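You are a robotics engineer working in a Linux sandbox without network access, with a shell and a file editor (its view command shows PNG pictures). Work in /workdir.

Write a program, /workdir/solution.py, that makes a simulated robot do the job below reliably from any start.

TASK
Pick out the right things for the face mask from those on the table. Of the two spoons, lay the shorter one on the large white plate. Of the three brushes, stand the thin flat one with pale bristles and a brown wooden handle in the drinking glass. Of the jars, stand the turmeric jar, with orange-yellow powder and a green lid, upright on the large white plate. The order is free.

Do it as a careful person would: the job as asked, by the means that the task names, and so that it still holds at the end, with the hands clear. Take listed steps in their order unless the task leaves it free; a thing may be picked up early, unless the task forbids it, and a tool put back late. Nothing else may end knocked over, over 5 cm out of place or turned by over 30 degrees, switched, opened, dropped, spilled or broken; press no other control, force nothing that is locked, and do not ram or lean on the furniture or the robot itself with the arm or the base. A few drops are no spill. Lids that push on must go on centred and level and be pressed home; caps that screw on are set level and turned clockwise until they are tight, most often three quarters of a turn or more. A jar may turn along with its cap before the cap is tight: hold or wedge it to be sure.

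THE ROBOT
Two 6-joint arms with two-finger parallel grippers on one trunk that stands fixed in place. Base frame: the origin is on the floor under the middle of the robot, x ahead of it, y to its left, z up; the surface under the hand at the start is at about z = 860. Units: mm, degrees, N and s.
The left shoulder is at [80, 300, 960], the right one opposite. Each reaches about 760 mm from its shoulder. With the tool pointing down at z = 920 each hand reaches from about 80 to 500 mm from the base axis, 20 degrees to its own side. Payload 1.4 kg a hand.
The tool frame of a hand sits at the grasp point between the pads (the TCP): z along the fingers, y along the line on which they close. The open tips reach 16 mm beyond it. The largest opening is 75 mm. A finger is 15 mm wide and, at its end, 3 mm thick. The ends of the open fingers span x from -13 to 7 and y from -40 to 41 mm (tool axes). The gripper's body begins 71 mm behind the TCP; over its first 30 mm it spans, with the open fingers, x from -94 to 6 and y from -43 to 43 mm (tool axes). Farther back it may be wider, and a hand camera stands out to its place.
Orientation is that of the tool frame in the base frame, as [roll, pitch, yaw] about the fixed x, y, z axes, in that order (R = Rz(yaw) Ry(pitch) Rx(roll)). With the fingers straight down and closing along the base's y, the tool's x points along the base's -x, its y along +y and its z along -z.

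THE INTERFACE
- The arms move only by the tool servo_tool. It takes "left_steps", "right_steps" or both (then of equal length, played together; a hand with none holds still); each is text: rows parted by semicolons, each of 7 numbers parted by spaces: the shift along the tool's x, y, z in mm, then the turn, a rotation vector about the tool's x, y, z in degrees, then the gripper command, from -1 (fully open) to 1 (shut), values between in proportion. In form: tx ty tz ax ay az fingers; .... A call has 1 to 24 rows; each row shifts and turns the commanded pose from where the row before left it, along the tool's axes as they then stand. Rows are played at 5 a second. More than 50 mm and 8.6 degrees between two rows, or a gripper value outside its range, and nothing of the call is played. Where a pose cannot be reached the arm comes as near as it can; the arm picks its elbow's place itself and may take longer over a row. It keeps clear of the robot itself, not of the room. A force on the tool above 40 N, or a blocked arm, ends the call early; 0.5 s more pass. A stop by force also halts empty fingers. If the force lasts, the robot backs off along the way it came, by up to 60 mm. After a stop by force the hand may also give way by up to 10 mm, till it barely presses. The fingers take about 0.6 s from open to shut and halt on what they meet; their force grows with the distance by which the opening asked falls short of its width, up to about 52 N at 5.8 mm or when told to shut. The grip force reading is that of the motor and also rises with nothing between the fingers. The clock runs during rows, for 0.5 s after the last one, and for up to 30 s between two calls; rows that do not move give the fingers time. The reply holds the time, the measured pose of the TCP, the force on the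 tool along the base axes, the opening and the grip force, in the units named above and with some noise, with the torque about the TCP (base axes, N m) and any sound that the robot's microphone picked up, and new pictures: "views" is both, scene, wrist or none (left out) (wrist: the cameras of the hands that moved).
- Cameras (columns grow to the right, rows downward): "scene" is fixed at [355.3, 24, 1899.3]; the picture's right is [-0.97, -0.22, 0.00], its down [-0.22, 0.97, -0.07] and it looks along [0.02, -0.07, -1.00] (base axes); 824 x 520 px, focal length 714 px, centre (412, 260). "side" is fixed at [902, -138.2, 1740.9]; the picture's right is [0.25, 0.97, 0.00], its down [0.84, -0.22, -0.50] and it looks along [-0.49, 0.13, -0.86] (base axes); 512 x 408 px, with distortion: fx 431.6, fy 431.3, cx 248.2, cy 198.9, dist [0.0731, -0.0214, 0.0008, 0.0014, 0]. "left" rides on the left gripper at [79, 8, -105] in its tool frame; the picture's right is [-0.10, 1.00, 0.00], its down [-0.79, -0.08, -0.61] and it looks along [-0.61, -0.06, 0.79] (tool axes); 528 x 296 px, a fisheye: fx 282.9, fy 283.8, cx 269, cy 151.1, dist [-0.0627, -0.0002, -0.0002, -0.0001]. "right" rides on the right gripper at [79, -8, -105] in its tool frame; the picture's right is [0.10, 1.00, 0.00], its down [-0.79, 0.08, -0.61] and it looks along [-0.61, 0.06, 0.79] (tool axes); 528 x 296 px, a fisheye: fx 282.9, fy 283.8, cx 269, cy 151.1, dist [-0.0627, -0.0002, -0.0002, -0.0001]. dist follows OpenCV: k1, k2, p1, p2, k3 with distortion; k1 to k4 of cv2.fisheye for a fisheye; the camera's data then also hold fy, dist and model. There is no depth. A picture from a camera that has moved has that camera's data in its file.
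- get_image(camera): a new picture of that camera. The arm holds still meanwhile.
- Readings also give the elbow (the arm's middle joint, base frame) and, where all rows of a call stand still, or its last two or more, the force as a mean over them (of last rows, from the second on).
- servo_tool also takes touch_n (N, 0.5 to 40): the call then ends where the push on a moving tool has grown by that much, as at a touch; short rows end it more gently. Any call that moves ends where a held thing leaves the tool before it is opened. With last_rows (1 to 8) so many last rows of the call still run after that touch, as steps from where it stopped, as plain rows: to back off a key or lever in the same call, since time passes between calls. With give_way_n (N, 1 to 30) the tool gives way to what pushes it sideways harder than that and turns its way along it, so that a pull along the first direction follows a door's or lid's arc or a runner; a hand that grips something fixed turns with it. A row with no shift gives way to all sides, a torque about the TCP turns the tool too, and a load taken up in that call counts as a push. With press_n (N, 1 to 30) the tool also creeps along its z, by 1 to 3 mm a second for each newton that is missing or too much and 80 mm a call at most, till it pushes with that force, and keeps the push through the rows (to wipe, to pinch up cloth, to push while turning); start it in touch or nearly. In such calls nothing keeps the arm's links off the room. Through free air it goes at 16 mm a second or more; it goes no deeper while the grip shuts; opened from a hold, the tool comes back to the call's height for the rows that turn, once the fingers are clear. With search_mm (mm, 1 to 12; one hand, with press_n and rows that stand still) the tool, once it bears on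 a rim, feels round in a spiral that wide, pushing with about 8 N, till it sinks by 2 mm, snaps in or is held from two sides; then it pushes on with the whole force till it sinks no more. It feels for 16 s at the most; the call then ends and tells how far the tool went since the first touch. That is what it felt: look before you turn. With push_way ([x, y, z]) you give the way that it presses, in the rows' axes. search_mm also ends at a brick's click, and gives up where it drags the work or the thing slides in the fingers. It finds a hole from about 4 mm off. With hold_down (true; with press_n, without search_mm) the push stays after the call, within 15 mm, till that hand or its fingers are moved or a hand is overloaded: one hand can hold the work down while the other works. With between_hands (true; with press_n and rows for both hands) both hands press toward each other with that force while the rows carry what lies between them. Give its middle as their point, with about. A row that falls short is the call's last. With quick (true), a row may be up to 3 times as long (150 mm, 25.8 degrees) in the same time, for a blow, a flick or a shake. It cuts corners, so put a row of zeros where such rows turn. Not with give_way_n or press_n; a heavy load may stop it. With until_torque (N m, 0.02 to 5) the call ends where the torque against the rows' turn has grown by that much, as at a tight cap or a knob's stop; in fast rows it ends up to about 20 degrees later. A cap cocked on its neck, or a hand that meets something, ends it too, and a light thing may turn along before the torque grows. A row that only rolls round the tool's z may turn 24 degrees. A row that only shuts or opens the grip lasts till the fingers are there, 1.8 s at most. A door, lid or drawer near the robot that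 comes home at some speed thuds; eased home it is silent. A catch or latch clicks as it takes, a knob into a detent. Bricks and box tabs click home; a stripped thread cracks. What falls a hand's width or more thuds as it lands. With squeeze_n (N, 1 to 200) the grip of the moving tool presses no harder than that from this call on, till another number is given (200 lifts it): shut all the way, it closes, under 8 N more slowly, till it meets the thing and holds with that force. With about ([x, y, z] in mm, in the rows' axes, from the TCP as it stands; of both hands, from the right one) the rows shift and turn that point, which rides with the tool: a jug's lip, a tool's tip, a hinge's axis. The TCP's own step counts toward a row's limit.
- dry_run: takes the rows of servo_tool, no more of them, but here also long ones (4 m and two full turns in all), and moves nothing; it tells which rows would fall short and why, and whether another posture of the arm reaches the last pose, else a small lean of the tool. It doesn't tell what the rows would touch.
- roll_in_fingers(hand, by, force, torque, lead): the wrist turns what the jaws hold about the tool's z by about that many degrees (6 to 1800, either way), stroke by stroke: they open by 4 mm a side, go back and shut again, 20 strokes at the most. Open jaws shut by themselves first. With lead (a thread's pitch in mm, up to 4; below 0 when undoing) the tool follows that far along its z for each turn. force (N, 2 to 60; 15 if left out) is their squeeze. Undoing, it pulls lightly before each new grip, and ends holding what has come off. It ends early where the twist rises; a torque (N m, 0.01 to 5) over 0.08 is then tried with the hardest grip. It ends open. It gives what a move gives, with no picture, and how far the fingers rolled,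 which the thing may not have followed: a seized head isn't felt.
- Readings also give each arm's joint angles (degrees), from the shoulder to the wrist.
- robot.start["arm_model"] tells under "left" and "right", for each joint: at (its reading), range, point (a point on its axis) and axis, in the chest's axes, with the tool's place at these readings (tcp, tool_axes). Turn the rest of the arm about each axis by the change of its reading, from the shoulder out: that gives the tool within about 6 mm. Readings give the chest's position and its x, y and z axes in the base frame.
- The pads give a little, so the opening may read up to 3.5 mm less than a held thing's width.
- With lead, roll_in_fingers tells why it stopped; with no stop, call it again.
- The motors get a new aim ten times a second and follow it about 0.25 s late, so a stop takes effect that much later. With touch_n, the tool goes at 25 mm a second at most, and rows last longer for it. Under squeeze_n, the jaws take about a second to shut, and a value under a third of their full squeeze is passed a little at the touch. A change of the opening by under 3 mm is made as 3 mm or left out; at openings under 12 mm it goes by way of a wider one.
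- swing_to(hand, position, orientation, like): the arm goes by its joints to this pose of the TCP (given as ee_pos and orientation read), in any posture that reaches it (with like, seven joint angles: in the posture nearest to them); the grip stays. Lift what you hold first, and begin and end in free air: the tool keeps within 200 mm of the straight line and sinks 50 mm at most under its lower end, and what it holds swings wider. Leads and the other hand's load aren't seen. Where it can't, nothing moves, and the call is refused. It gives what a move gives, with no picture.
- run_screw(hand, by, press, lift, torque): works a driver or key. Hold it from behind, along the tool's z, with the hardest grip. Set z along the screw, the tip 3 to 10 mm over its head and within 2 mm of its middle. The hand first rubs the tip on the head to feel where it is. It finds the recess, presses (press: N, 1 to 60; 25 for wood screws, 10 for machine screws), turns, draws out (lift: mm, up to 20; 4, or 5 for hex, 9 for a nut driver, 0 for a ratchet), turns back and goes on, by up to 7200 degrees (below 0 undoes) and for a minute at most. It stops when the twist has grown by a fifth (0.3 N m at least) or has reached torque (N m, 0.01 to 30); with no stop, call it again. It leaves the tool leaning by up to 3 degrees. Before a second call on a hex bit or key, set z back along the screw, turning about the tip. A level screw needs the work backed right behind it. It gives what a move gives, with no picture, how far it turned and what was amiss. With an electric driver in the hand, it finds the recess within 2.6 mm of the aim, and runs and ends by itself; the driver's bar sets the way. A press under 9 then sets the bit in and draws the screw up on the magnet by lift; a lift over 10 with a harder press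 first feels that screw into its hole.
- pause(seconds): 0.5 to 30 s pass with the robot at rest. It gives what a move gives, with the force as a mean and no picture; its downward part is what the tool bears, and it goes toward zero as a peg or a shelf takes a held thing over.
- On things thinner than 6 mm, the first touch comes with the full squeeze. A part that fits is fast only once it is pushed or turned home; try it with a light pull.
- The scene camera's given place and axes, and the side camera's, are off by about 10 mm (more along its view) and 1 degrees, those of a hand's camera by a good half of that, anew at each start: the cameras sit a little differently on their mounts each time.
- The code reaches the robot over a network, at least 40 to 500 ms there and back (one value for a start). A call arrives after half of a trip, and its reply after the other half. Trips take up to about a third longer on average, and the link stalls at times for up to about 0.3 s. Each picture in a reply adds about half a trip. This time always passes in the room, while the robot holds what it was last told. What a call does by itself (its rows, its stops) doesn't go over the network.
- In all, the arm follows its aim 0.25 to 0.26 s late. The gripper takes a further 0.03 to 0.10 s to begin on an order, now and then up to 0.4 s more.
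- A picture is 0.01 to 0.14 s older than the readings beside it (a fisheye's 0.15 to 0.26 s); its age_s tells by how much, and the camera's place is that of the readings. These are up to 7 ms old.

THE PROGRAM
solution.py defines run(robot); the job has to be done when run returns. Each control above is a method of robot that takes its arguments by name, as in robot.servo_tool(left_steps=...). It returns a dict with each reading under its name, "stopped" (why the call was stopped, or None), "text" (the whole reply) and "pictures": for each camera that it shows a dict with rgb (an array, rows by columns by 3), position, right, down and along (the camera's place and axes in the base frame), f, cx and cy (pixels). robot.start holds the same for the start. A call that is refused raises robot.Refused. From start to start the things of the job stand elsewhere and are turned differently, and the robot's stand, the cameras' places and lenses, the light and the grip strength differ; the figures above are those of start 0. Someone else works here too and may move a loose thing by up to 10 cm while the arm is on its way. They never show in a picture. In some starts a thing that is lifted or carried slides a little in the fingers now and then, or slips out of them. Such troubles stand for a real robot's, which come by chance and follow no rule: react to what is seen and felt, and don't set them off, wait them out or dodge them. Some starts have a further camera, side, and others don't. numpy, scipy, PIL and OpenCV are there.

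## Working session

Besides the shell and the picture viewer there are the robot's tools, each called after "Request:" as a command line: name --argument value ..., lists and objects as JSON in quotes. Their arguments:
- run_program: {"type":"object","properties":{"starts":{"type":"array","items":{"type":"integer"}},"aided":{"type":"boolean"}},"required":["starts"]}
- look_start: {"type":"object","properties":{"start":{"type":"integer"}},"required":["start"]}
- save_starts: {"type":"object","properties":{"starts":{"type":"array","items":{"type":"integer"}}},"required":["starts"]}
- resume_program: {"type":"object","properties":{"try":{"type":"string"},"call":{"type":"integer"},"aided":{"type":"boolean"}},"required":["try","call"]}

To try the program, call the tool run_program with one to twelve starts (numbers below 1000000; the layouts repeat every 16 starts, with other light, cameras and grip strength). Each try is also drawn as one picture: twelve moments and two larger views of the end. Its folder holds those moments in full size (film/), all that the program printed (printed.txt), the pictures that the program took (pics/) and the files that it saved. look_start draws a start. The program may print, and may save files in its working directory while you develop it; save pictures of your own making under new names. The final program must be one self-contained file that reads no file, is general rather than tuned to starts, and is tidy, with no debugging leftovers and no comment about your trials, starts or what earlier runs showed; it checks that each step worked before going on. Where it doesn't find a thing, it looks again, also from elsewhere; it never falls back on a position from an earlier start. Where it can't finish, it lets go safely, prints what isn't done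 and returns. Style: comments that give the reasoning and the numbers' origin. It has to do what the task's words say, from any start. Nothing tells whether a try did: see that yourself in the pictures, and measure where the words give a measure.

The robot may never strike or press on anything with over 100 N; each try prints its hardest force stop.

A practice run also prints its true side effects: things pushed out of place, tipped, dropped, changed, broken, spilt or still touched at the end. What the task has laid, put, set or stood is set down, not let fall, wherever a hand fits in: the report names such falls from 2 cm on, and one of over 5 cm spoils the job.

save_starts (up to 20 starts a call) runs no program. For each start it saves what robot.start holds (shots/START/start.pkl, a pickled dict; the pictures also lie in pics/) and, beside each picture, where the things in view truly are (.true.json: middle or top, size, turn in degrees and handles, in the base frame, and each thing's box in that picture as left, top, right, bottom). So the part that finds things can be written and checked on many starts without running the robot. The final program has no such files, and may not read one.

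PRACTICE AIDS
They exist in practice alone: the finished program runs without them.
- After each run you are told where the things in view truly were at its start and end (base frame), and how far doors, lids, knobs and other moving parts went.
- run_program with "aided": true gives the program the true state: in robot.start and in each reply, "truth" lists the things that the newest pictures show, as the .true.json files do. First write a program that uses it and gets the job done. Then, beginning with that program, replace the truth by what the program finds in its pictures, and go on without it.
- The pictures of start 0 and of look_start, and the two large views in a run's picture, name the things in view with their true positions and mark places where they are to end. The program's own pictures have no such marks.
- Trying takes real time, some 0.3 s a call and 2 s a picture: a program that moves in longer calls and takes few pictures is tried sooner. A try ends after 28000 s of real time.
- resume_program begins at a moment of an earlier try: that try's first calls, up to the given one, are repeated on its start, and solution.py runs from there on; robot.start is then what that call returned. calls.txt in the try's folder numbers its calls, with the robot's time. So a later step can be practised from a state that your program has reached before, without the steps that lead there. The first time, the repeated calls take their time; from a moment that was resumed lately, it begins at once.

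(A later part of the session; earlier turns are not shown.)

```bash
cd /workdir/dev/src; cat 20_vision.py
```

```text
# ---------------------------------------------------------------------------------- cameras
class Camera:
    """A picture with its lens. `pose` has the picture's right, down and along as its axes;
    `shown` marks the pixels that show the room, not the lens's black corners or the fingers."""

    def __init__(self, picture):
        self.rgb = np.asarray(picture["rgb"], np.float32)
        self.pose = shift(picture["position"])
        u, _, vt = np.linalg.svd(np.transpose([picture[k] for k in ("right", "down", "along")]))
        self.pose[:3, :3] = u @ vt
        self.focal = np.array([picture["f"], picture.get("fy", picture["f"])])
        self.centre = np.array([picture["cx"], picture["cy"]]) - 0.5
        self.fisheye = picture.get("model") == "fisheye"
        self.dist = np.array(picture.get("dist", np.zeros(5)), float)
        self.shown = np.ones(self.rgb.shape[:2], np.float32)
        if self.fisheye:
            rows, columns = np.indices(self.shown.shape)
            self.shown[np.hypot(columns - self.centre[0], rows - self.centre[1]) > 266] = 0

    def project(self, points):
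        """Pixels of points; those outside the lens's field come far outside the picture."""
        local, k = carry(inv(self.pose), points), self.dist
        across = np.hypot(local[..., 0], local[..., 1]) + 1e-9
        angle = np.arctan2(across, local[..., 2])
        if self.fisheye:
            seen = angle < 1.6
            bent = np.polyval([*k[3::-1], 1], angle ** 2) * angle
            xy = local[..., :2] * (bent / across)[..., None]
        else:
            seen = angle < 0.95
            xy = local[..., :2] / np.maximum(local[..., 2:], 1)
            x, y, r2 = xy[..., 0], xy[..., 1], (xy ** 2).sum(-1)
            xy = xy * np.polyval([k[4], k[1], k[0], 1], r2)[..., None] + np.stack(
                [2 * k[2] * x * y + k[3] * (r2 + 2 * x * x),
                 k[2] * (r2 + 2 * y * y) + 2 * k[3] * x * y], -1)
        return np.where(seen[..., None], xy * self.focal + self.centre, -1e4)

    def silhouette(self, bodies):
        """A mask of convex bodies, each given by points on it."""
        return fill(self.shown.shape, [self.project(body) for body in bodies])

    def hide(self, T, balls):
        """Take what lies behind these balls, placed at T, as not shown."""
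        centres = carry(T, balls[:, :3])
        sizes = balls[:, 3] * self.focal[0] / norm(centres - self.pose[:3, 3])
        for pixel, size in zip(self.project(centres), sizes):
            cv2.circle(self.shown, (int(pixel[0]), int(pixel[1])), int(size), 0, -1)

    def balanced(self):
        """The picture with its bright parts, mostly the white table, made white."""
        grey = self.rgb.mean(-1)[::4, ::4]
        low, high = np.percentile(grey, [60, 90])
        return self.rgb / (self.rgb[::4, ::4][(grey >= low) & (grey <= high)].mean(0) + 1)


def fill(shape, outlines):
    """A mask of the convex hulls of sets of pixels, placed to 1/16 pixel."""
    mask = np.zeros(shape, np.uint8)
    for pixels in outlines:
        pixels = pixels[pixels[:, 0] > -5e3]
        if len(pixels) > 2:
            cv2.fillConvexPoly(mask, cv2.convexHull((16 * pixels).astype(np.int32)), 1, shift=4)
    return mask


def sample(image, pixels):
    """An image's values at pixels (column, row), interpolated; 0 outside it."""
    flat = np.asarray(pixels, np.float32).reshape(-1, 2)
    table = np.resize(flat, (len(flat) // 1024 + 1, 1024, 2))       # remap wants two axes
    values = cv2.remap(image.astype(np.float32, copy=False), table, None, cv2.INTER_LINEAR)
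    return values.reshape(-1, *image.shape[2:])[:len(flat)].reshape(
        np.shape(pixels)[:-1] + image.shape[2:])


def disc(radius):
    return cv2.getStructuringElement(cv2.MORPH_ELLIPSE, (2 * max(1, int(round(radius))) + 1,) * 2)


def blur(image, sigma):
    return cv2.GaussianBlur(image, (0, 0), sigma)


def ramp(value, low, high):
    """0 at `low`, 1 at `high`: a soft threshold."""
    return np.clip((value - low) / (high - low), 0, 1).astype(np.float32)


def circle(radius, z, count=32):
    a = np.arange(count) * 2 * np.pi / count
    return np.column_stack([radius * np.cos(a), radius * np.sin(a), z + 0 * a])


def climb(score, start, steps, halvings):
    """Pattern search for the best values near `start`. `score` takes rows of values."""
    moves = np.column_stack(grid(*[[0, -1, 1]] * len(start))) * steps
    best = np.array(start, float)
    for _ in range(halvings + 1):
        for _ in range(12):
            scores = score(best + moves)
            best = best + moves[scores.argmax()]
            if scores.argmax() == 0:
                break
        moves = moves / 2
    return best, scores.max()


# ------------------------------------------------------------------------ the hand's camera
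def finger_bodies(opening):
    """The fingers and their rail as convex bodies in tool axes, from their outline in the
    hand's camera: at each z, the x of the back edge and the thickness."""
    outline = [(16, -4, 2), (4, -15, 3.3), (-12, -26, 6.8), (-30, -37, 14), (-50, -46, 22),
               (-68, -52, 21)]
    cuts = [[(6 if z > 10 else 7, 0, z), (6 if z > 10 else 7, thick, z), (back, 0, z)]
            for z, back, thick in outline]
    bodies = [(np.array(a + b) + [0, opening / 2, 0]) * [1, side, 1]
              for a, b in zip(cuts, cuts[1:]) for side in (1, -1)]
    return bodies + [np.column_stack(grid([-40.0, 11.0], np.linspace(-46, 46, 5), [-65.0, -80.0]))]


def fit_mount(looks):
    """How far the hand's camera sits from its given place (up to 13 mm on each tool axis), from
    where the black fingers show. Several looks outvote dark things behind the fingers."""
    darks = []
    for camera, _, _ in looks:
        grey = camera.rgb.mean(-1)[:230]            # the rail, below that, is modelled too roughly
        black, white = np.percentile(grey[120:, 130:400], [6, 70])
        darks.append(2 * ramp(grey, 0.5 * (black + white), 0.8 * black + 0.2 * white) - 1)

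    def score(offsets):
        return np.array([sum(
            dark[camera.silhouette([carry(pose, body - offset)
                                    for body in finger_bodies(opening)[:-1]])[:230] > 0].sum()
            for dark, (camera, pose, opening) in zip(darks, looks)) for offset in offsets])

    return np.clip(climb(score, np.zeros(3), 4.0, 3)[0], -20, 20)


# ------------------------------------------------------------------------ maps of the table
class Map:
    """A picture laid out on a level plane, with what tells the things apart. Colours are taken
    relative to the bright ground round each point, which cancels the camera's exposure and
    colour cast, and soft shadows too."""

    def __init__(self, camera, low, high, step, table=TABLE, close=False):
        self.camera, self.low, self.step, self.table = camera, np.array(low, float), step, table
        x, y = np.meshgrid(np.arange(low[0], high[0], step), np.arange(low[1], high[1], step))
        self.points = np.stack([x, y, 0 * x + table + 5], -1)
        pixels = camera.project(self.points)
        self.valid = (sample(camera.shown, pixels) > 0.99).astype(np.float32)
        self.rgb = sample(camera.rgb, pixels) * self.valid[..., None] + 1
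        ratio = self.rgb / self.ground(24)          # wider than a spoon's bowl
        red, green, blue = np.moveaxis(ratio, -1, 0)
        self.dark = (1 - ratio.mean(-1)) * self.valid
        # The wood reads 0.3 to 0.5 less in blue than in red, with green halfway; in the pink
        # brush, green is the lowest.
        warm = (red - blue) / (red + 0.1) * self.valid
        green_share = (green - blue) / np.maximum(red - blue, 0.01)
        self.wood = (ramp(warm, 0.10, 0.26) * ramp(red, 0.25, 0.45)
                     * ramp(green_share, 0.15, 0.35) * ramp(green_share, 0.95, 0.75))
        # The bristles are only a faint cream, and the ferrule may be all glare but its outline.
        self.odd = ramp(blur(np.maximum(self.dark, 2 * warm), 3 / step), 0.03, 0.13) * self.valid
        # Across a thing's outline the brightness changes by 3 % a mm or more, in a shadow by 1 %.
        self.shade = np.log(self.rgb.mean(-1))
        self.sharp = (np.hypot(*np.gradient(blur(self.shade, 1.0))) / step
                      * cv2.erode(self.valid, disc(4)))
        # Steel mirrors the dark room, with highlights that the closing fills; shadows are paler.
        # From close by it may be all glare but its outline. Unlike a make-up brush, it has
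        # hardly any colour.
        filled = cv2.morphologyEx(self.dark, cv2.MORPH_CLOSE, disc(3.5 / step))
        self.steel = ramp(filled, 0.10, 0.36)
        if close:
            outlined = cv2.morphologyEx(self.sharp, cv2.MORPH_CLOSE, disc(6 / step))
            self.steel = np.maximum(self.steel, ramp(cv2.erode(outlined, disc(1.5 / step)), 0.02, 0.06))
        self.steel *= ramp(blur(warm, 3 / step), 0.33, 0.23) * self.valid
        self.bulky = 1 - (self.rgb / self.ground(70)).min(-1)     # also shows wide things
        self.solid = np.maximum(ramp(filled, 0.25, 0.45), ramp(self.bulky, 0.5, 0.65)) * self.valid

    def ground(self, radius):
        """The colour left when all darker things narrower than twice the radius are taken away."""
        coarse = cv2.resize(self.rgb, None, fx=self.step / 4, fy=self.step / 4,
                            interpolation=cv2.INTER_AREA)
        closed = cv2.morphologyEx(cv2.medianBlur(coarse, 3), cv2.MORPH_CLOSE, disc(radius / 4))
        return cv2.resize(blur(closed, 0.8), self.valid.shape[::-1])

    def pixels(self, points):
        """Where points at any height show in the map."""
        eye = self.camera.pose[:3, 3]
        along = (self.table + 5 - eye[2]) / np.minimum(points[..., 2:] - eye[2], -1)
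        return (eye[:2] + along * (points[..., :2] - eye[:2]) - self.low) / self.step

    def under(self, pixels, height):
        """The places on the table of points that show at these pixels and are this high."""
        eye = self.camera.pose[:3, 3]
        along = (self.table + height - eye[2]) / (self.table + 5 - eye[2])
        return eye[:2] + along * (self.low + self.step * np.asarray(pixels) - eye[:2])

    def poses(self, values):
        """Poses on the table from rows of x, y and heading."""
        return shift(values[..., 0], values[..., 1], self.table) @ turn(2, values[..., 2])


def peaks(image, count, apart):
    """Pixels of the highest values, no two of them nearer than `apart`."""
    image, found = image.copy(), []
    for _ in range(count):
        found.append(cv2.minMaxLoc(image)[3])
        cv2.circle(image, found[-1], int(apart), float(image.min()), -1)
    return found


# -------------------------------------------------------------------- the spoon and the brush
def patch(xs, ys, z):
    return np.column_stack(grid(xs, ys, [z]))


def oval(a, b, z):
    return circle(1, 0, 16) * [a, b, 0] + [46.5, 0, z]


# Parts of each shape: points, the feature looked for there, and its weight. A part with a
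# negative weight lies beside or beyond the thing, where the feature must not be: this is what
# tells the teaspoon (140 mm, bowl 47 x 29) from the long spoon (195 mm, bowl 65 x 40).
SHAPES = {
    "spoon": [(np.vstack([oval(19, 10.5, 7), oval(9, 5, 5)[::2]]), "steel", 0.45),
              (patch(np.linspace(-22, 20, 10), [0], 9), "steel", 0.25),
              (patch(np.linspace(-66, -28, 6), [-2, 2], 5), "steel", 0.30),
              (np.delete(oval(30, 21, 7), [7, 8, 9], 0), "solid", -1.0),
              (patch(np.linspace(-66, 14, 7), [-11, 11], 6), "solid", -0.6),
              (patch([4, 9, 14], [-6, 6], 9), "solid", -0.3),
              (patch(np.linspace(-98, -78, 4), [-2, 2], 2), "solid", -0.5)],
    "brush": [(patch(np.linspace(-26, 25, 8), [-2.5, 0, 2.5], 4), "wood", 0.45),
              (patch(np.linspace(-78, -32, 8), [-1.3, 1.3], 4), "wood", 0.35),
              (np.vstack([patch([34, 42], [-4, 4], 3), patch([54, 64, 74], [-6, 0, 6], 3)]),
               "odd", 0.20),
              (patch([31, 35, 39, 43], [-2, 2], 4), "wood", -0.3),
              (patch(np.linspace(-76, 24, 8), [-8.5, 8.5], 4), "wood", -0.8),
              (patch([-85, -90, -95], [-2, 2], 4), "wood", -0.2),
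              (patch([-62, -70, -78], [-4.2, 4.2], 4), "wood", -0.15),
              (patch([42, 54, 64, 74], [-26, 26], 3), "odd", -0.1),
              (patch([-94, -106, -118, -130], [-5, 5], 3), "odd", -0.1)],
    "handle's end": [(patch(np.linspace(-79, -49, 11), [-1, 1], 4), "wood", 1.0),
                     (patch(np.linspace(-100, -84, 6), [-2, 2], 4), "wood", -1.0),
                     (patch(np.linspace(-79, -49, 4), [-8, 8], 4), "wood", -1.0)],
}
# A point of the shape, and the feature that has to show there.
ANCHORS = {"spoon": ([46.5, 0, 0], "steel"), "brush": ([-26.0, 0, 0], "wood")}


def shape_score(view, name, poses, doubt):
    """1 for a thing that is all there, 0 and less for none. Hidden parts count for nothing,
    but hidden surroundings count against the thing by the share `doubt`."""
    total = 0
    for points, feature, weight in SHAPES[name]:
        pixels = view.pixels(carry(poses, points))
        present, shown = (sample(a, pixels).mean(-1) for a in (getattr(view, feature), view.valid))
        total = total + weight * (2 * present - shown if weight > 0
                                  else present + doubt * (1 - shown))
    return total


def find_flat(view, name, near=None, within=np.inf):
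    """The best fit of the spoon or the brush, as (pose, score); with `near`, the best one at
    most so far from that pose. In glare the brush's ends look alike, so it counts as pointing
    the other way than `near` only if that fits clearly better."""
    anchor, feature = ANCHORS[name]
    core = blur(getattr(view, feature), (6 if name == "spoon" else 1.5) / view.step)
    every = max(1, int(round((4 if name == "spoon" else 3) / view.step)))
    seeds = view.points[::every, ::every][core[::every, ::every] > 0.55][:, :2]
    if near is not None:
        seeds = seeds[norm(seeds - carry(near, anchor)[:2]) < within]
    if not len(seeds):
        return None, -1.0
    seeds = seeds[::1 + len(seeds) // 2500]

    def poses(values):
        return view.poses(values) @ shift(-np.array(anchor))

    def score(values):
        if near is None:
            return shape_score(view, name, poses(values), 0.5)
        turned = 1 - np.cos(np.radians(values[:, 2] - yaw_of(near)))
        return shape_score(view, name, poses(values), 0.0) - 0.08 * turned

    i, heading = grid(np.arange(len(seeds)), np.arange(0, 360, 4.0))
    values = np.column_stack([seeds[i], heading])
    scores = np.concatenate([score(part) for part in np.array_split(values, 1 + len(i) // 20000)])
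    fits = []
    for _ in range(4):
        start = values[scores.argmax()]
        fits.append(climb(score, start, np.array([2.0, 2.0, 2.0]), 2))
        scores[(norm(values[:, :2] - start[:2]) < 30)
               & (np.cos(np.radians(values[:, 2] - start[2])) > 0.8)] = -9
    best, quality = max(fits, key=lambda fit: fit[1])
    return poses(best), quality


def brush_poses(view, tips, directions):
    """Poses of the brush from its tip and direction, with its flat side to the camera."""
    x = unit(directions)
    y = unit(np.cross(view.camera.pose[:3, 3] - tips, x))
    T = shift(tips)
    T[..., :3, :3] = np.stack([x, y, np.cross(x, y)], -1)
    return T @ shift(-BRUSH_TIP)


def find_standing_brush(view, glass):
    """The best fit with the tip on the glass's floor and the shaft on its rim: (pose, score)."""
    def poses(values):
        tips = glass[:3, 3] + np.column_stack([values[:, :2], 0 * values[:, 0] + GLASS_FLOOR])
        rims = carry(glass @ turn(2, values[:, 2]), [GLASS_RADIUS - 5, 0, GLASS_RIM])
        return brush_poses(view, tips, rims - tips)

    def score(values):
        return shape_score(view, "brush", poses(values), 0.0) - ramp(norm(values[:, :2]), 36, 44)

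    values = np.column_stack(grid(*[np.arange(-36, 37, 4.0)] * 2, np.arange(0, 360, 8.0)))
    best, quality = climb(score, values[score(values).argmax()], np.array([2.0, 2.0, 4.0]), 1)
    return poses(best[None])[0], quality


def find_held_tip(view, T):
    """How far, sideways, the tip of the brush in the hand is from where it would be at the
    pose T: (shift, score)."""
    def score(values):
        tips = carry(T, BRUSH_TIP) + np.column_stack([values[:, :2], 0 * values[:, 0]])
        poses = brush_poses(view, tips, T[:3, 0] + values[:, 2:] * across)
        return shape_score(view, "handle's end", poses, 0.0)

    across = brush_poses(view, carry(T, BRUSH_TIP), T[:3, 0])[:3, 1]
    values = np.column_stack(grid(*[np.arange(-44, 45, 2.0)] * 2, np.linspace(-0.2, 0.2, 5)))
    best, quality = climb(score, values[score(values).argmax()], np.array([1.0, 1.0, 0.05]), 1)
    return np.array([*best[:2], 0.0]), quality


# ------------------------------------------------------------------- the plate and the glass
def ring_search(view, image, radius, height, score):
    """The best level ring, as (pose, score). `image` shows where its line may be; the likeliest
    places are then judged by `score(centres, radii)`, with 4 % allowed on the size."""
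    centre = view.points[0, 0] + [0, 0, height - 5]
    size = norm(view.pixels(centre + [radius, 0, 0]) - view.pixels(centre))
    offsets = np.indices((2 * int(size) + 7,) * 2) - (int(size) + 3)
    kernel = np.exp(-0.5 * ((np.hypot(*offsets) - size) / (1 + size / 60)) ** 2).astype(np.float32)
    votes = cv2.filter2D(image, -1, kernel / kernel.sum(), borderType=cv2.BORDER_CONSTANT)

    def judged(values):
        centres = np.column_stack([values[:, :2], 0 * values[:, 0] + view.table + height])
        return score(centres, values[:, 2]) - ramp(np.abs(values[:, 2] / radius - 1), 0.04, 0.1)

    best, quality = max((climb(judged, [*view.under(peak, height), radius],
                               np.array([2.0, 2.0, 1.0]), 2) for peak in peaks(votes, 8, size / 3)),
                        key=lambda fit: fit[1])
    return shift(*best[:2], view.table), quality


def round_samples(view, image, centres, radii):
    return sample(image, view.pixels(centres[:, None] + radii[:, None, None] * circle(1, 0, 72)))


def find_plate(view):
    """The rim is a bright ring between the shadow under it and the shade of its inner slope."""
    shade = blur(view.shade, 0.6 / view.step)
    ridge = shade - cv2.morphologyEx(shade, cv2.MORPH_OPEN, disc(6 / view.step))
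    inside = cv2.erode(view.valid, disc(8 / view.step))

    def score(centres, radii):
        rim, outer, inner = (round_samples(view, shade, centres, radii + d) for d in (0, 5, -5))
        return ((ramp(rim - outer, 0, 0.10) + ramp(rim - inner, 0, 0.06)) / 2
                * round_samples(view, inside, centres, radii)).mean(-1)

    return ring_search(view, ramp(ridge, 0.01, 0.06) * inside, PLATE_RADIUS - 2.5, PLATE_RIM, score)


def find_glass(view):
    """From above, little shows of the glass but its rim: a thin dark ring, clear on both sides."""
    shade = view.shade
    furrow = cv2.morphologyEx(shade, cv2.MORPH_CLOSE, disc(4 / view.step)) - shade
    inside = cv2.erode(view.valid, disc(6 / view.step))

    def score(centres, radii):
        rim, outer, inner = (round_samples(view, shade, centres, radii + d) for d in (0, 4, -4))
        return (ramp(np.minimum(outer, inner) - rim, 0.02, 0.16)
                * round_samples(view, inside, centres, radii)).mean(-1)

    return ring_search(view, ramp(furrow, 0.04, 0.2) * inside, GLASS_RADIUS, GLASS_RIM, score)


# ---------------------------------------------------------------------------------- the jar
LID_MIDDLE = np.array([0.0, 0.0, JAR_TOP - LID_HEIGHT / 2])
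LID = np.vstack([circle(LID_RADIUS, JAR_TOP), circle(LID_RADIUS, JAR_TOP - LID_HEIGHT)])
POWDER = np.vstack([circle(26.7, 4), circle(26.7, 36)])


def find_jar(camera, near=None, within=np.inf):
    """The jar with the green lid and the orange powder, upright or, after a mishap, on its
    side, as (pose, score); with `near`, the best fit at most so far from that pose."""
    red, green, blue = np.moveaxis(camera.balanced(), -1, 0)
    # The lid's green stands 0.2 to 0.5 above its red and blue, that of the clay jar's lid 0.1.
    # The powder's blue is 0.5 to 0.7 below its red, the label's 0.2.
    lid = ramp((green - np.maximum(red, blue)) / (green + 0.05), 0.10, 0.18) * camera.shown
    powder = (ramp((red - blue) / (red + 0.05), 0.28, 0.44) * camera.shown
              * ramp((green - blue) / np.maximum(red - blue, 0.01), 0.2, 0.35) * (red > green))
    # The label may hide most of the powder, so what isn't orange counts against a fit only a little.
    for_lid, for_powder = 2 * lid - camera.shown, 2 * powder - 0.4 * camera.shown
    eye = camera.pose[:3, 3]

    def total(image, mask):
        return cv2.mean(image, mask)[0] * cv2.countNonZero(mask)

    def masks(T):
        top = camera.silhouette([carry(T, LID)])
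        return top, camera.silhouette([carry(T, POWDER)]) & ~top

    def pixels_right(T):
        top, body = masks(T)
        return total(for_lid, top) + total(for_powder, body)

    def judge(T):
        """How fully the lid's outline is green, and no more than that, and the powder's orange.
        Seen from straight above the lid hides the powder, which then counts for nothing."""
        top, body = masks(T)
        around = camera.silhouette([carry(T, (LID - LID_MIDDLE) * [1.4, 1.4, 1.5] + LID_MIDDLE)])
        return ((pixels_right(T) - total(lid, around & ~top))
                / (total(camera.shown, top) + 0.5 * total(camera.shown, body) + 200))

    def seeds(height, lifts):
        """The places where a lid at that height would show green within and none around."""
        x, y, z = grid(np.arange(240, 800, 6.0), np.arange(-620, 620, 6.0), height + lifts)
        centres = np.column_stack([x, y, z])
        if near is not None:
            centres = centres[norm(centres - carry(near, LID_MIDDLE)) < within]
        centres = centres[sample(lid, camera.project(centres)) > 0.5]
        across = unit(np.cross(centres - eye, UP + [1e-3, 0, 0]))
        upward = np.cross(across, unit(centres - eye))
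        inner, outer = (sum(sample(lid, camera.project(centres + way))
                            for way in (a * across, -a * across, b * upward, -b * upward))
                        for a, b in ((20, 5), (34, 34)))
        rank, found = inner - outer - np.abs(centres[:, 2] - height) / 50, []
        while len(found) < 3 and len(rank) and rank.max() > 1:
            found.append(centres[rank.argmax()])
            rank[norm(centres - found[-1]) < 50] = -9
        return found

    def upright(seed):
        """Search along the line of sight and across it. From afar the outlines say little of
        the height, so leaving the table's costs a pixel at 2 mm; from close by, their
        thousands of pixels outweigh that."""
        ray = unit(seed - 45 * UP - eye)
        across = unit(np.cross(ray, UP + [1e-3, 0, 0]))
        axes = np.array([2 * ray, across, np.cross(across, ray)])

        def score(rows):
            return np.array([pixels_right(shift(foot)) - (foot[2] - TABLE) ** 2 / 4
                             for foot in seed - LID_MIDDLE + rows @ axes])

        return shift(seed - LID_MIDDLE + climb(score, np.zeros(3), 4.0, 2)[0] @ axes)

    def lying(seed):
        def pose(row):
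            return (shift(row[0], row[1], TABLE + JAR_RADIUS - 1) @ turn(2, row[2])
                    @ turn(1, 90) @ shift(-LID_MIDDLE))

        def score(rows):
            return np.array([pixels_right(pose(row)) for row in rows])

        rows = np.column_stack(grid(seed[:1], seed[1:2], np.arange(0, 360, 15.0)))
        return pose(climb(score, rows[score(rows).argmax()], 4.0, 2)[0])

    # From close by the lid may be out of the picture, so the place expected is a seed too.
    starts = seeds(TABLE + LID_MIDDLE[2], np.array([-14.0, 0, 14]))
    poses = [upright(seed) for seed in starts + ([] if near is None else [carry(near, LID_MIDDLE)])]
    if max(map(judge, poses), default=0) < 0.9:
        poses += [lying(seed) for seed in seeds(TABLE + JAR_RADIUS, np.zeros(1))]
    poses = [T for T in poses if near is None or norm(carry(T, [0, 0, 45]) - carry(near, [0, 0, 45])) < within]
    # On its side the jar shows all its powder, so that such a fit has to score higher.
    return max(((T, judge(T) - 0.4 * (T[2, 2] < 0.7)) for T in poses),
               key=lambda fit: fit[1], default=(None, -1.0))


# ------------------------------------------------------------- the table and what else is on it
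def find_edge(view):
    """A pose on the table's front edge with x pointing onto the table, or None. It is the
    farthest straight line that is all along brighter beyond than before."""
    x, heading = grid(np.arange(210, 480, 3.0), np.arange(-10, 10.1, 1.0))
    poses = shift(x, 0, TABLE) @ turn(2, heading)
    before, beyond = (view.pixels(carry(poses, patch([d], np.arange(-500, 501, 10.0), 0)))
                      for d in (-7, 7))
    shown = sample(view.valid, before) * sample(view.valid, beyond)
    steps = ramp(sample(view.shade, beyond) - sample(view.shade, before), 0.03, 0.15)
    scores = (steps * shown).sum(-1) / (shown.sum(-1) + 5)
    return poses[(scores + x / 1000).argmax()] if scores.max() > 0.55 else None


def find_clutter(view, free):
    """Posts that cover whatever has an outline where `free` says that no known thing is. One
    picture doesn't tell heights: what is as thin as a handle is taken as low, and what is as
    wide as a jar as high as one."""
    marks = ((view.sharp > 0.016) | (view.solid > 0.5)) & free
    marks = cv2.morphologyEx(marks.astype(np.uint8), cv2.MORPH_CLOSE, disc(5 / view.step))
    count, labels = cv2.connectedComponents(marks)
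    covered = np.zeros_like(marks)
    for blob in (labels == k for k in range(1, count)):
        if blob.sum() * view.step ** 2 > 150:
            # Of a glass bowl or a white thing only parts of the outline show: fill their hull.
            faint = view.solid[blob].mean() < 0.15
            covered |= fill(blob.shape, [np.argwhere(blob)[:, ::-1]]) if faint else blob
    depth = cv2.distanceTransform(covered & free, cv2.DIST_L2, 5)
    posts = []
    while depth.max() * view.step > 4 and len(posts) < 150:
        _, size, _, pixel = cv2.minMaxLoc(depth)
        radius = size * view.step
        posts.append([*view.under(pixel, 5), 0, radius, TABLE + 20 + 80 * ramp(radius, 17, 32)])
        cv2.circle(depth, pixel, int(size + 8 / view.step), 0, -1)
    return np.array(posts).reshape(-1, 5)
```

```bash
cd /workdir/dev/src; cat 25_world.py 30_plan.py
```

```text
class World:
    """What stands where, in the frame of the arms' readings."""

    # The least score of a fit that is believed. True ones mostly score 0.8 and more, the other
    # spoon, brushes and jars under 0.4.
    SURE = {"plate": 0.45, "glass": 0.5, "jar": 0.45, "spoon": 0.58, "brush": 0.55}

    def __init__(self, eye):
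        self.eye = eye          # the fixed camera's place
        self.things = {}
        self.clutter = np.zeros((0, 5))
        self.edge = shift(300, 0, TABLE)

    def note(self, view, name, last):
        """Look for a thing in a map; tells whether it is there. Where it `last` was, a poorer
        fit will do, as it may be partly hidden."""
        if name in ("plate", "glass"):
            fits = [(find_plate if name == "plate" else find_glass)(view)]
        elif name == "jar":
            fits = [find_jar(view.camera)]
        else:
            fits = [find_flat(view, name)]
            if last is not None:
                T, quality = find_flat(view, name, last, 35)
                fits.append((T, quality + 0.2))
        if name == "brush" and "glass" in self.things:
            # Standing, it also passes for a brush that lies through the glass, which can't be.
            glass = self.things["glass"]
            fits = [(T, quality - 0.5 * (gap_to_posts(T, BALLS[name], posts_of("glass", glass)) < 0))
                    for T, quality in fits if T is not None]
            T, quality = find_standing_brush(view, glass)
            fits.append((T, quality + 0.2))
        T, quality = max(fits, key=lambda fit: fit[1])
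        print("   note", name, [round(float(q), 2) for _, q in fits], None if T is None else T[:3, 3].round())  # DEV
        if quality < self.SURE[name]:
            return False
        self.things[name] = T
        if name in BALLS and abs(T[2, 2]) > 0.99:
            T[2, 3] = TABLE + (PLATE_FLOOR if self.on_plate(name) else 0)
        return True

    def note_the_rest(self, view):
        """The table's edge, and all other things on it."""
        edge = find_edge(view)
        if edge is None:        # the table reaches at least as near as what is on it
            edge = shift(min([450.0] + [(p[:, 0] - p[:, 2] - p[:, 3]).min() for p in (
                posts_of(name, T) for name, T in self.things.items())]), 0, TABLE)
        self.edge = edge
        known = []
        for x, y, ring, half, top in self.posts(clutter=False):
            # 14 mm more all round take in the blur and the dark edge of its shadow.
            radius = ring + half + 14
            known.append(view.pixels(np.vstack([circle(radius, TABLE), circle(radius, top)]) + [x, y, 0]))
        self.clutter = find_clutter(view, (fill(view.valid.shape, known) == 0)
                                    & (self.table_under(view.points) > 12))

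    def slide(self, by):
        """Move everything, when the fixed camera turns out to be off."""
        self.things = {name: shift(by) @ T for name, T in self.things.items()}
        self.clutter[:, :2] += by[:2]
        self.edge = shift(by) @ self.edge

    def posts(self, but=None, clutter=True):
        return np.concatenate([self.clutter[:None if clutter else 0]] + [
            posts_of(name, T) for name, T in self.things.items() if name != but])

    def table_under(self, points):
        """How far points are behind the table's front edge."""
        return carry(inv(self.edge), points)[..., 0]

    def off_plate_centre(self, points):
        return norm(points[..., :2] - self.things["plate"][:2, 3])

    def room(self, points):
        """How far points are from the table's edge and from the plate."""
        return np.minimum(self.table_under(points), self.off_plate_centre(points) - PLATE_RADIUS)

    def on_plate(self, name):
        return (name in self.things and "plate" in self.things
                and self.off_plate_centre(self.things[name][:3, 3]) < PLATE_FLAT)

    def done(self, name):
        """Whether the thing is as the task wants it, with 3 mm for the picture's error."""
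        if name not in self.things or GOAL[name] not in self.things:
            return False
        T = self.things[name]
        if name == "brush":
            return T[2, 0] > 0.6
        if name == "jar":
            return T[2, 2] > 0.7 and self.off_plate_centre(T[:3, 3]) < PLATE_FLAT - JAR_RADIUS + 8
        return self.off_plate_centre(carry(T, SPOON_OUTLINE)).max() < PLATE_RADIUS + 3
# --------------------------------------------------------------------------------- planning
# Where the fingers take each flat thing, along its x: the spoon on the handle by its centre of
# mass, the brush at the head end of the wood, which is above the rim once it is in the glass.
GRIP_AT = {"spoon": 3.0, "brush": 10.0}
OPEN_TO = {"spoon": 42.0, "brush": 42.0, "jar": FULL_OPENING}
HELD_AT = {"spoon": 6.0, "brush": 9.0, "jar": 2 * JAR_RADIUS}
# A thing is lifted, and brought in, so high that it clears the plate's rim (16 mm over its
# floor) if the arm sags by a centimetre, and a little nearer the robot, which eases the reach.
HOVER = shift(-12, 0, 34)


def risk(*margins):
    """What thin margins (mm) cost: 1 at none, a third of it for each 9 mm more, and much
    more where one is used up. A plan is sound below 1."""
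    return sum(np.exp(-np.clip(m, -40, 200) / 8) for m in margins)


def grasps_of(name, anywhere=False):
    """Tool poses in the thing's frame, with a small cost for the less sure ones. The tool
    leans in the plane between the fingers, which is what lets it reach the plate and the
    glass. A flat thing far out may also be taken with a slight cant, or, if it is only to be
    brought nearer, anywhere along its handle."""
    if name == "jar":
        # At 48 mm the pads lie on the straight wall, above the centre of mass; holding
        # higher gives the camera room to lean further.
        height, yaw, lean = grid([48.0, 56.0], np.arange(0, 360, 10.0), np.arange(10, 64, 4.0))
        return (shift(0, 0, height) @ turn(2, yaw) @ turn(1, -lean) @ DOWN,
                0.004 * (height - 48) + 0.02 * ((lean - 38) / 20) ** 2)
    at, yaw, lean, cant = grid(GRIP_AT[name] - np.array([0, 25, 50] if anywhere else [0]),
                               [0.0, 180.0], np.arange(-15, 46, 5.0),
                               [-16.0, -8.0, 0.0, 8.0, 16.0] if anywhere else [0.0])
    # Leaning, the pads meet the handle 5 mm above the table, a little behind their tips.
    return (shift(at, 0, 0) @ turn(2, yaw) @ shift(5 * np.tan(np.radians(lean)), 0, 0)
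            @ turn(0, cant) @ turn(1, -lean) @ DOWN @ shift(-FINGERTIP),
            0.06 * (lean / 35) ** 2 + 0.3 * (cant / 16) ** 2 + 0.002 * (GRIP_AT[name] - at))


def near_pose(name, T):
    """Where the hand takes its close look before it goes in to the grasp T."""
    return T @ shift(0, 0, -55) if name == "jar" else shift(-12, 0, 40) @ T


def pick_risk(side, name, T, posts):
    """The risk of the grasps T: reach and room on the way in, at the thing and lifted."""
    near, lifted = near_pose(name, T), HOVER @ T
    slack = np.minimum.reduce([slack_of(side, P) for P in (T, near, lifted)])
    total = risk(slack)
    ok = slack > -10
    if ok.any():
        total[ok] += risk(np.minimum.reduce(
            [hand_gap(P[ok], OPEN_TO[name], posts) for P in (T, (T + near) / 2, near)]))
    return total


def gap_to_spoon(points, spoon):
    """How far points on the plate are from spoons at the given poses."""
    local = carry(inv(spoon), points)
    handle = np.hypot(local[..., 0] - np.clip(local[..., 0], -65, 30), local[..., 1]) - 5
    return np.minimum(handle, np.hypot(local[..., 0] - np.clip(local[..., 0], 38, 55),
                                       local[..., 1]) - 15)


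class Places:
    """Poses to set a thing down in, the poses from which it is lowered to them, their cost."""

    def __init__(self, rest, above, cost, eye=None):
        self.eye = eye          # the place of a camera that is to see the brush's tip
        keep = cost < 1
        self.rest, self.above, self.cost = rest[keep], above[keep], cost[keep]


def spots_on_plate(world, step):
    x, y = grid(*[np.arange(-64, 65, step)] * 2)
    inside = np.hypot(x, y) < 65
    return world.things["plate"][:3, 3] + np.column_stack([x, y, 0 * x + PLATE_FLOOR])[inside]


def jar_places(world):
    spots = spots_on_plate(world, 8.0)
    cost = risk(PLATE_FLAT - JAR_RADIUS + 4 - norm((spots - world.things["plate"][:3, 3])[:, :2]))
    if world.on_plate("spoon"):
        cost += risk(gap_to_spoon(spots, world.things["spoon"]) - JAR_RADIUS)
    i, yaw = grid(np.arange(len(spots)), np.arange(0, 360, 10.0))
    rest = shift(spots[i]) @ turn(2, yaw)
    return Places(rest, HOVER @ rest, cost[i])


def jar_spot_risks(world):
    """Spots on the plate, and for each the least risk of standing the jar there, by reach."""
    places = jar_places(world)
    grasps, costs = grasps_of("jar")
    same_yaw = np.abs(grasps[:, 1, 1] - 1) < 1e-6
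    least = np.min([risk(slack_of(side, places.above @ G)) + cost
                    + risk(gap_to_table(G + shift(0, 0, TABLE) - np.eye(4), hand_balls(62)[8:]))
                    for side in BASE for G, cost in
                    zip(grasps[same_yaw][8::3], costs[same_yaw][8::3])], 0) + places.cost
    spots, which = np.unique(places.rest[:, :3, 3], axis=0, return_inverse=True)
    risks = np.full(len(spots), np.inf)
    np.minimum.at(risks, which.ravel(), least)
    return spots, risks


def spoon_places(world):
    spots = spots_on_plate(world, 10.0)
    i, yaw = grid(np.arange(len(spots)), np.arange(0, 360, 12.0))
    flat = shift(spots[i]) @ turn(2, yaw)
    outline = carry(flat, SPOON_OUTLINE)
    # An end that comes to lie on the rim's slope is still on the plate, hence the 10 mm.
    cost = risk(PLATE_FLAT + 10 - norm(outline[..., :2] - world.things["plate"][:2, 3]).max(-1))
    if world.on_plate("jar"):
        cost += risk(gap_to_spoon(world.things["jar"][None, :3, 3], flat)[:, 0] - JAR_RADIUS)
    else:       # leave the jar a spot that can be reached
        spots, risks = jar_spot_risks(world)
        cost += np.minimum((risk(gap_to_spoon(spots, flat) - JAR_RADIUS) + risks).min(-1), 0.8)
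    # Rolled a little about its handle, the spoon settles by a few mm when let go.
    i, roll = grid(np.flatnonzero(cost < 0.8), np.arange(-45, 46, 15.0))
    rest = flat[i] @ shift(0, 0, 7 + np.abs(roll) / 10) @ turn(0, roll) @ shift(0, 0, -7)
    return Places(rest, HOVER @ rest, cost[i] + 0.12 * (roll / 45) ** 2)


def brush_places(world):
    """Handle down. The tip goes in through the middle of the rim, and ends as far to one side
    as the shaft then is to the other, so that both keep off the wall."""
    heading, lean, spin = grid(np.arange(0, 360, 15.0), np.arange(6, 31, 4.0),
                               np.arange(0, 360, 12.0))
    run = (GLASS_RIM - GLASS_FLOOR) * np.tan(np.radians(lean))
    glass = shift(world.things["glass"][:3, 3]) @ turn(2, heading)
    stood = turn(1, lean - 90) @ turn(0, spin) @ shift(-BRUSH_TIP)
    # It is to topple away from the fingers or sideways, not into the hand: cost by spin.
    return Places(glass @ shift(-run / 2, 0, GLASS_FLOOR) @ stood,
                  glass @ shift(0, 0, GLASS_RIM + 22) @ stood,
                  0.5 * risk(31 - run / 2) + 0.03 * (1 - np.cos(np.radians(spin)))
                  + 0.02 * ((lean - 20) / 10) ** 2, world.eye)


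def tip_in_view(brush, grasp, eye):
    """By how much the line of sight to the brush's tip clears the hand that holds it."""
    balls = hand_balls(HELD_AT["brush"])
    tip = carry(inv(grasp), BRUSH_TIP)
    ray = unit(carry(inv(brush @ grasp), eye) - tip)
    return (norm(np.cross(balls[:, :3] - tip, ray[:, None])) - balls[:, 3]).min(-1)


GOAL_PLACES = {"spoon": spoon_places, "jar": jar_places, "brush": brush_places}


def best_place(side, name, grasp, places, posts, limit=1.0):
    """The least risky of the places for a thing held with this grasp: (risk, index)."""
    if not len(places.cost):
        return np.inf, None
    total = places.cost + risk(slack_of(side, places.above @ grasp))
    if places.eye is not None:
        total[total < limit] += 0.3 * ramp(
            tip_in_view(places.above[total < limit], grasp, places.eye), 12, -4)
    best = (np.inf, None)
    # Room only adds to the risk, so it is looked at from the most promising place on.
    for batch in np.array_split(np.argsort(total), 1 + len(total) // 150):
        if total[batch[0]] >= min(best[0], limit):
            break
        rest, above = places.rest[batch] @ grasp, places.above[batch] @ grasp
        opening = min(HELD_AT[name] + 22, FULL_OPENING)
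        whole = total[batch] + risk(slack_of(side, rest), np.minimum(
            hand_gap(rest, opening, posts), hand_gap(above, opening, posts)) + 4)
        if whole.min() < min(best[0], limit):
            best = (whole.min(), batch[whole.argmin()])
    return best


class Plan:
    """Which hand takes a thing how (grasp: the tool in the thing's frame), and where to."""

    def __init__(self, cost, name, side, grasp, places_of):
        self.cost, self.name, self.side, self.grasp = cost, name, side, grasp
        self.places_of = places_of


def direct_plan(world, name):
    """The best single carry that takes the thing to its goal, or None."""
    T, posts, places = world.things[name], world.posts(but=name), GOAL_PLACES[name](world)
    grasps, costs = grasps_of(name)
    best = None
    for side in BASE:
        picks, placed = costs + pick_risk(side, name, T @ grasps, posts), {}
        for i in np.argsort(picks):
            if picks[i] >= (best.cost if best else 1):
                break
            # The jar is round: grasps that differ only in heading have the same places.
            key = tuple(grasps[i, 2].round(3)) if name == "jar" else i
            if key not in placed:
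                placed[key] = best_place(side, name, grasps[i], places, posts)[0]
            if picks[i] + placed[key] < (best.cost if best else 1):
                best = Plan(picks[i] + placed[key], name, side, grasps[i], GOAL_PLACES[name])
    return best


def staging_places(world, name):
    """Free places on the table from which one more carry takes the thing to its goal."""
    posts, goals = world.posts(but=name), GOAL_PLACES[name](world)
    x, y, yaw = grid(np.arange(330, 620, 25.0), np.arange(-480, 481, 30.0),
                     np.arange(0, 360, 360.0 if name == "jar" else 15.0))
    rest = shift(x, y, TABLE) @ turn(2, yaw)
    free = world.room(carry(rest, BALLS[name][:, :3])).min(-1)
    rest, free = rest[free > 25], free[free > 25]
    if not len(rest):
        return Places(rest, rest, free)
    # The brush may roll a little, and a short carry is a safe one.
    cost = (risk(free - 15, gap_to_posts(rest, BALLS[name], posts) - 10)
            + norm((rest - world.things[name])[:, :2, 3]) / 4000)
    rest, cost = rest[cost < 0.5], cost[cost < 0.5]
    onward = np.full(len(rest), np.inf)
    for side in BASE:
        placed = {}
        for i, (grasp, grasp_cost) in enumerate(zip(*grasps_of(name))):
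            key = tuple(grasp[2].round(3)) if name == "jar" else i
            if key not in placed:
                placed[key] = grasp_cost + best_place(side, name, grasp, goals, posts)[0]
            if placed[key] < 1 and len(rest):
                onward = np.minimum(onward, placed[key] + pick_risk(side, name, rest @ grasp, posts))
    return Places(rest, HOVER @ rest, cost + onward)


def staged_plan(world, name):
    """The best carry to a place on the table that suits the hand better, or None. The wrist
    rolls only 118 degrees each way, so a brush that points the wrong way is turned first."""
    T, posts, places = world.things[name], world.posts(but=name), staging_places(world, name)
    grasps, costs = grasps_of(name, anywhere=True)
    best = None
    for side in BASE:
        picks = costs + pick_risk(side, name, T @ grasps, posts)
        for i in np.argsort(picks)[:12]:
            if picks[i] < (best.cost if best else 1):
                cost = picks[i] + best_place(side, name, grasps[i], places, posts)[0]
                if cost < (best.cost if best else 1):
                    best = Plan(cost, name, side, grasps[i], lambda w: staging_places(w, name))
    return best


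def choose_plan(world, name):
    """A second grasp has risks of its own, so it has to be better by a fair amount."""
    plan = direct_plan(world, name)
    if plan is None or plan.cost > 0.45:
        staged = staged_plan(world, name)
        if staged and (plan is None or staged.cost + 0.3 < plan.cost):
            return staged
    return plan


def find_route(side, start, end, opening, world, posts, load=None, wanted=35.0):
    """Joint angles, from pose to pose, of a way that keeps the hand and its load (name, grasp)
    clear: straight in the joints, or through one or two points beside or above that line. A
    load is kept low and over the table, so that a slip does no harm."""
    ends = inverse(side, np.array([start, end]))[0]
    line = forward(side, ends[0] + np.array([0.2, 0.5, 0.8])[:, None] * (ends[1] - ends[0]))
    out, up, both = grid(np.arange(-150, 91, 30.0), [0.0, 20, 45, 75, 110, 150], [0, 1])
    radial = unit((line[:, :3, 3] - BASE[side]) * [1, 1, 0])
    vias, slack = inverse(side, shift(out[:, None, None] * radial + up[:, None, None] * UP) @ line)
    # One point in the middle, or two near the ends.
    vias = np.where(both[:, None, None], vias[:, [0, 2]], vias[:, [1, 1]])
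    ok = np.where(both, slack[:, [0, 2]].min(-1), slack[:, 1]) > 0
    straight = ends[0] + np.array([1 / 3, 2 / 3])[:, None] * (ends[1] - ends[0])
    knots = np.array([[ends[0], *via, ends[1]] for via in [straight, *vias[ok]]])
    share = np.linspace(0, 1, 13)[1:, None]
    ways = np.concatenate([knots[:, :1]] + [
        knots[:, k, None] + share * (knots[:, k + 1, None] - knots[:, k, None])
        for k in range(3)], 1)
    T = forward(side, ways)
    gap = np.minimum(hand_gap(T, opening, posts), gap_to_table(T, hand_balls(opening)) + 10)
    steps = norm(np.diff(T[..., :3, 3], axis=1))
    cost = steps.sum(-1) / 2500
    if load:
        thing, balls = T @ inv(load[1]), BALLS[load[0]]
        height = gap_to_table(thing, balls)
        gap = np.minimum.reduce([gap, gap_to_posts(thing, balls, posts) + 8, height + 10])
        cost += (height[:, 1:] * steps).sum(-1) / (steps.sum(-1) + 1) / 400
        cost += 0.3 * risk(world.table_under(thing[..., :3, 3])).max(-1)
    # The ends are given; only what is tighter than they are tells against a way.
    travelled = np.concatenate([0 * steps[:, :1], np.cumsum(steps, -1)], -1)
    fair = np.minimum.reduce([gap[:, :1] + 0.15 * travelled, np.full_like(gap, wanted),
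                              gap[:, -1:] + 0.15 * (travelled[:, -1:] - travelled)])
    cost += np.expm1(np.maximum(fair - gap, 0).max(-1) / 12) / 4
    best = cost.argmin()
    if gap[best].min() < min(0, gap[best, 0], gap[best, -1]) - 2:
        raise Setback("no clear way for the arm")
    return knots[best]
```

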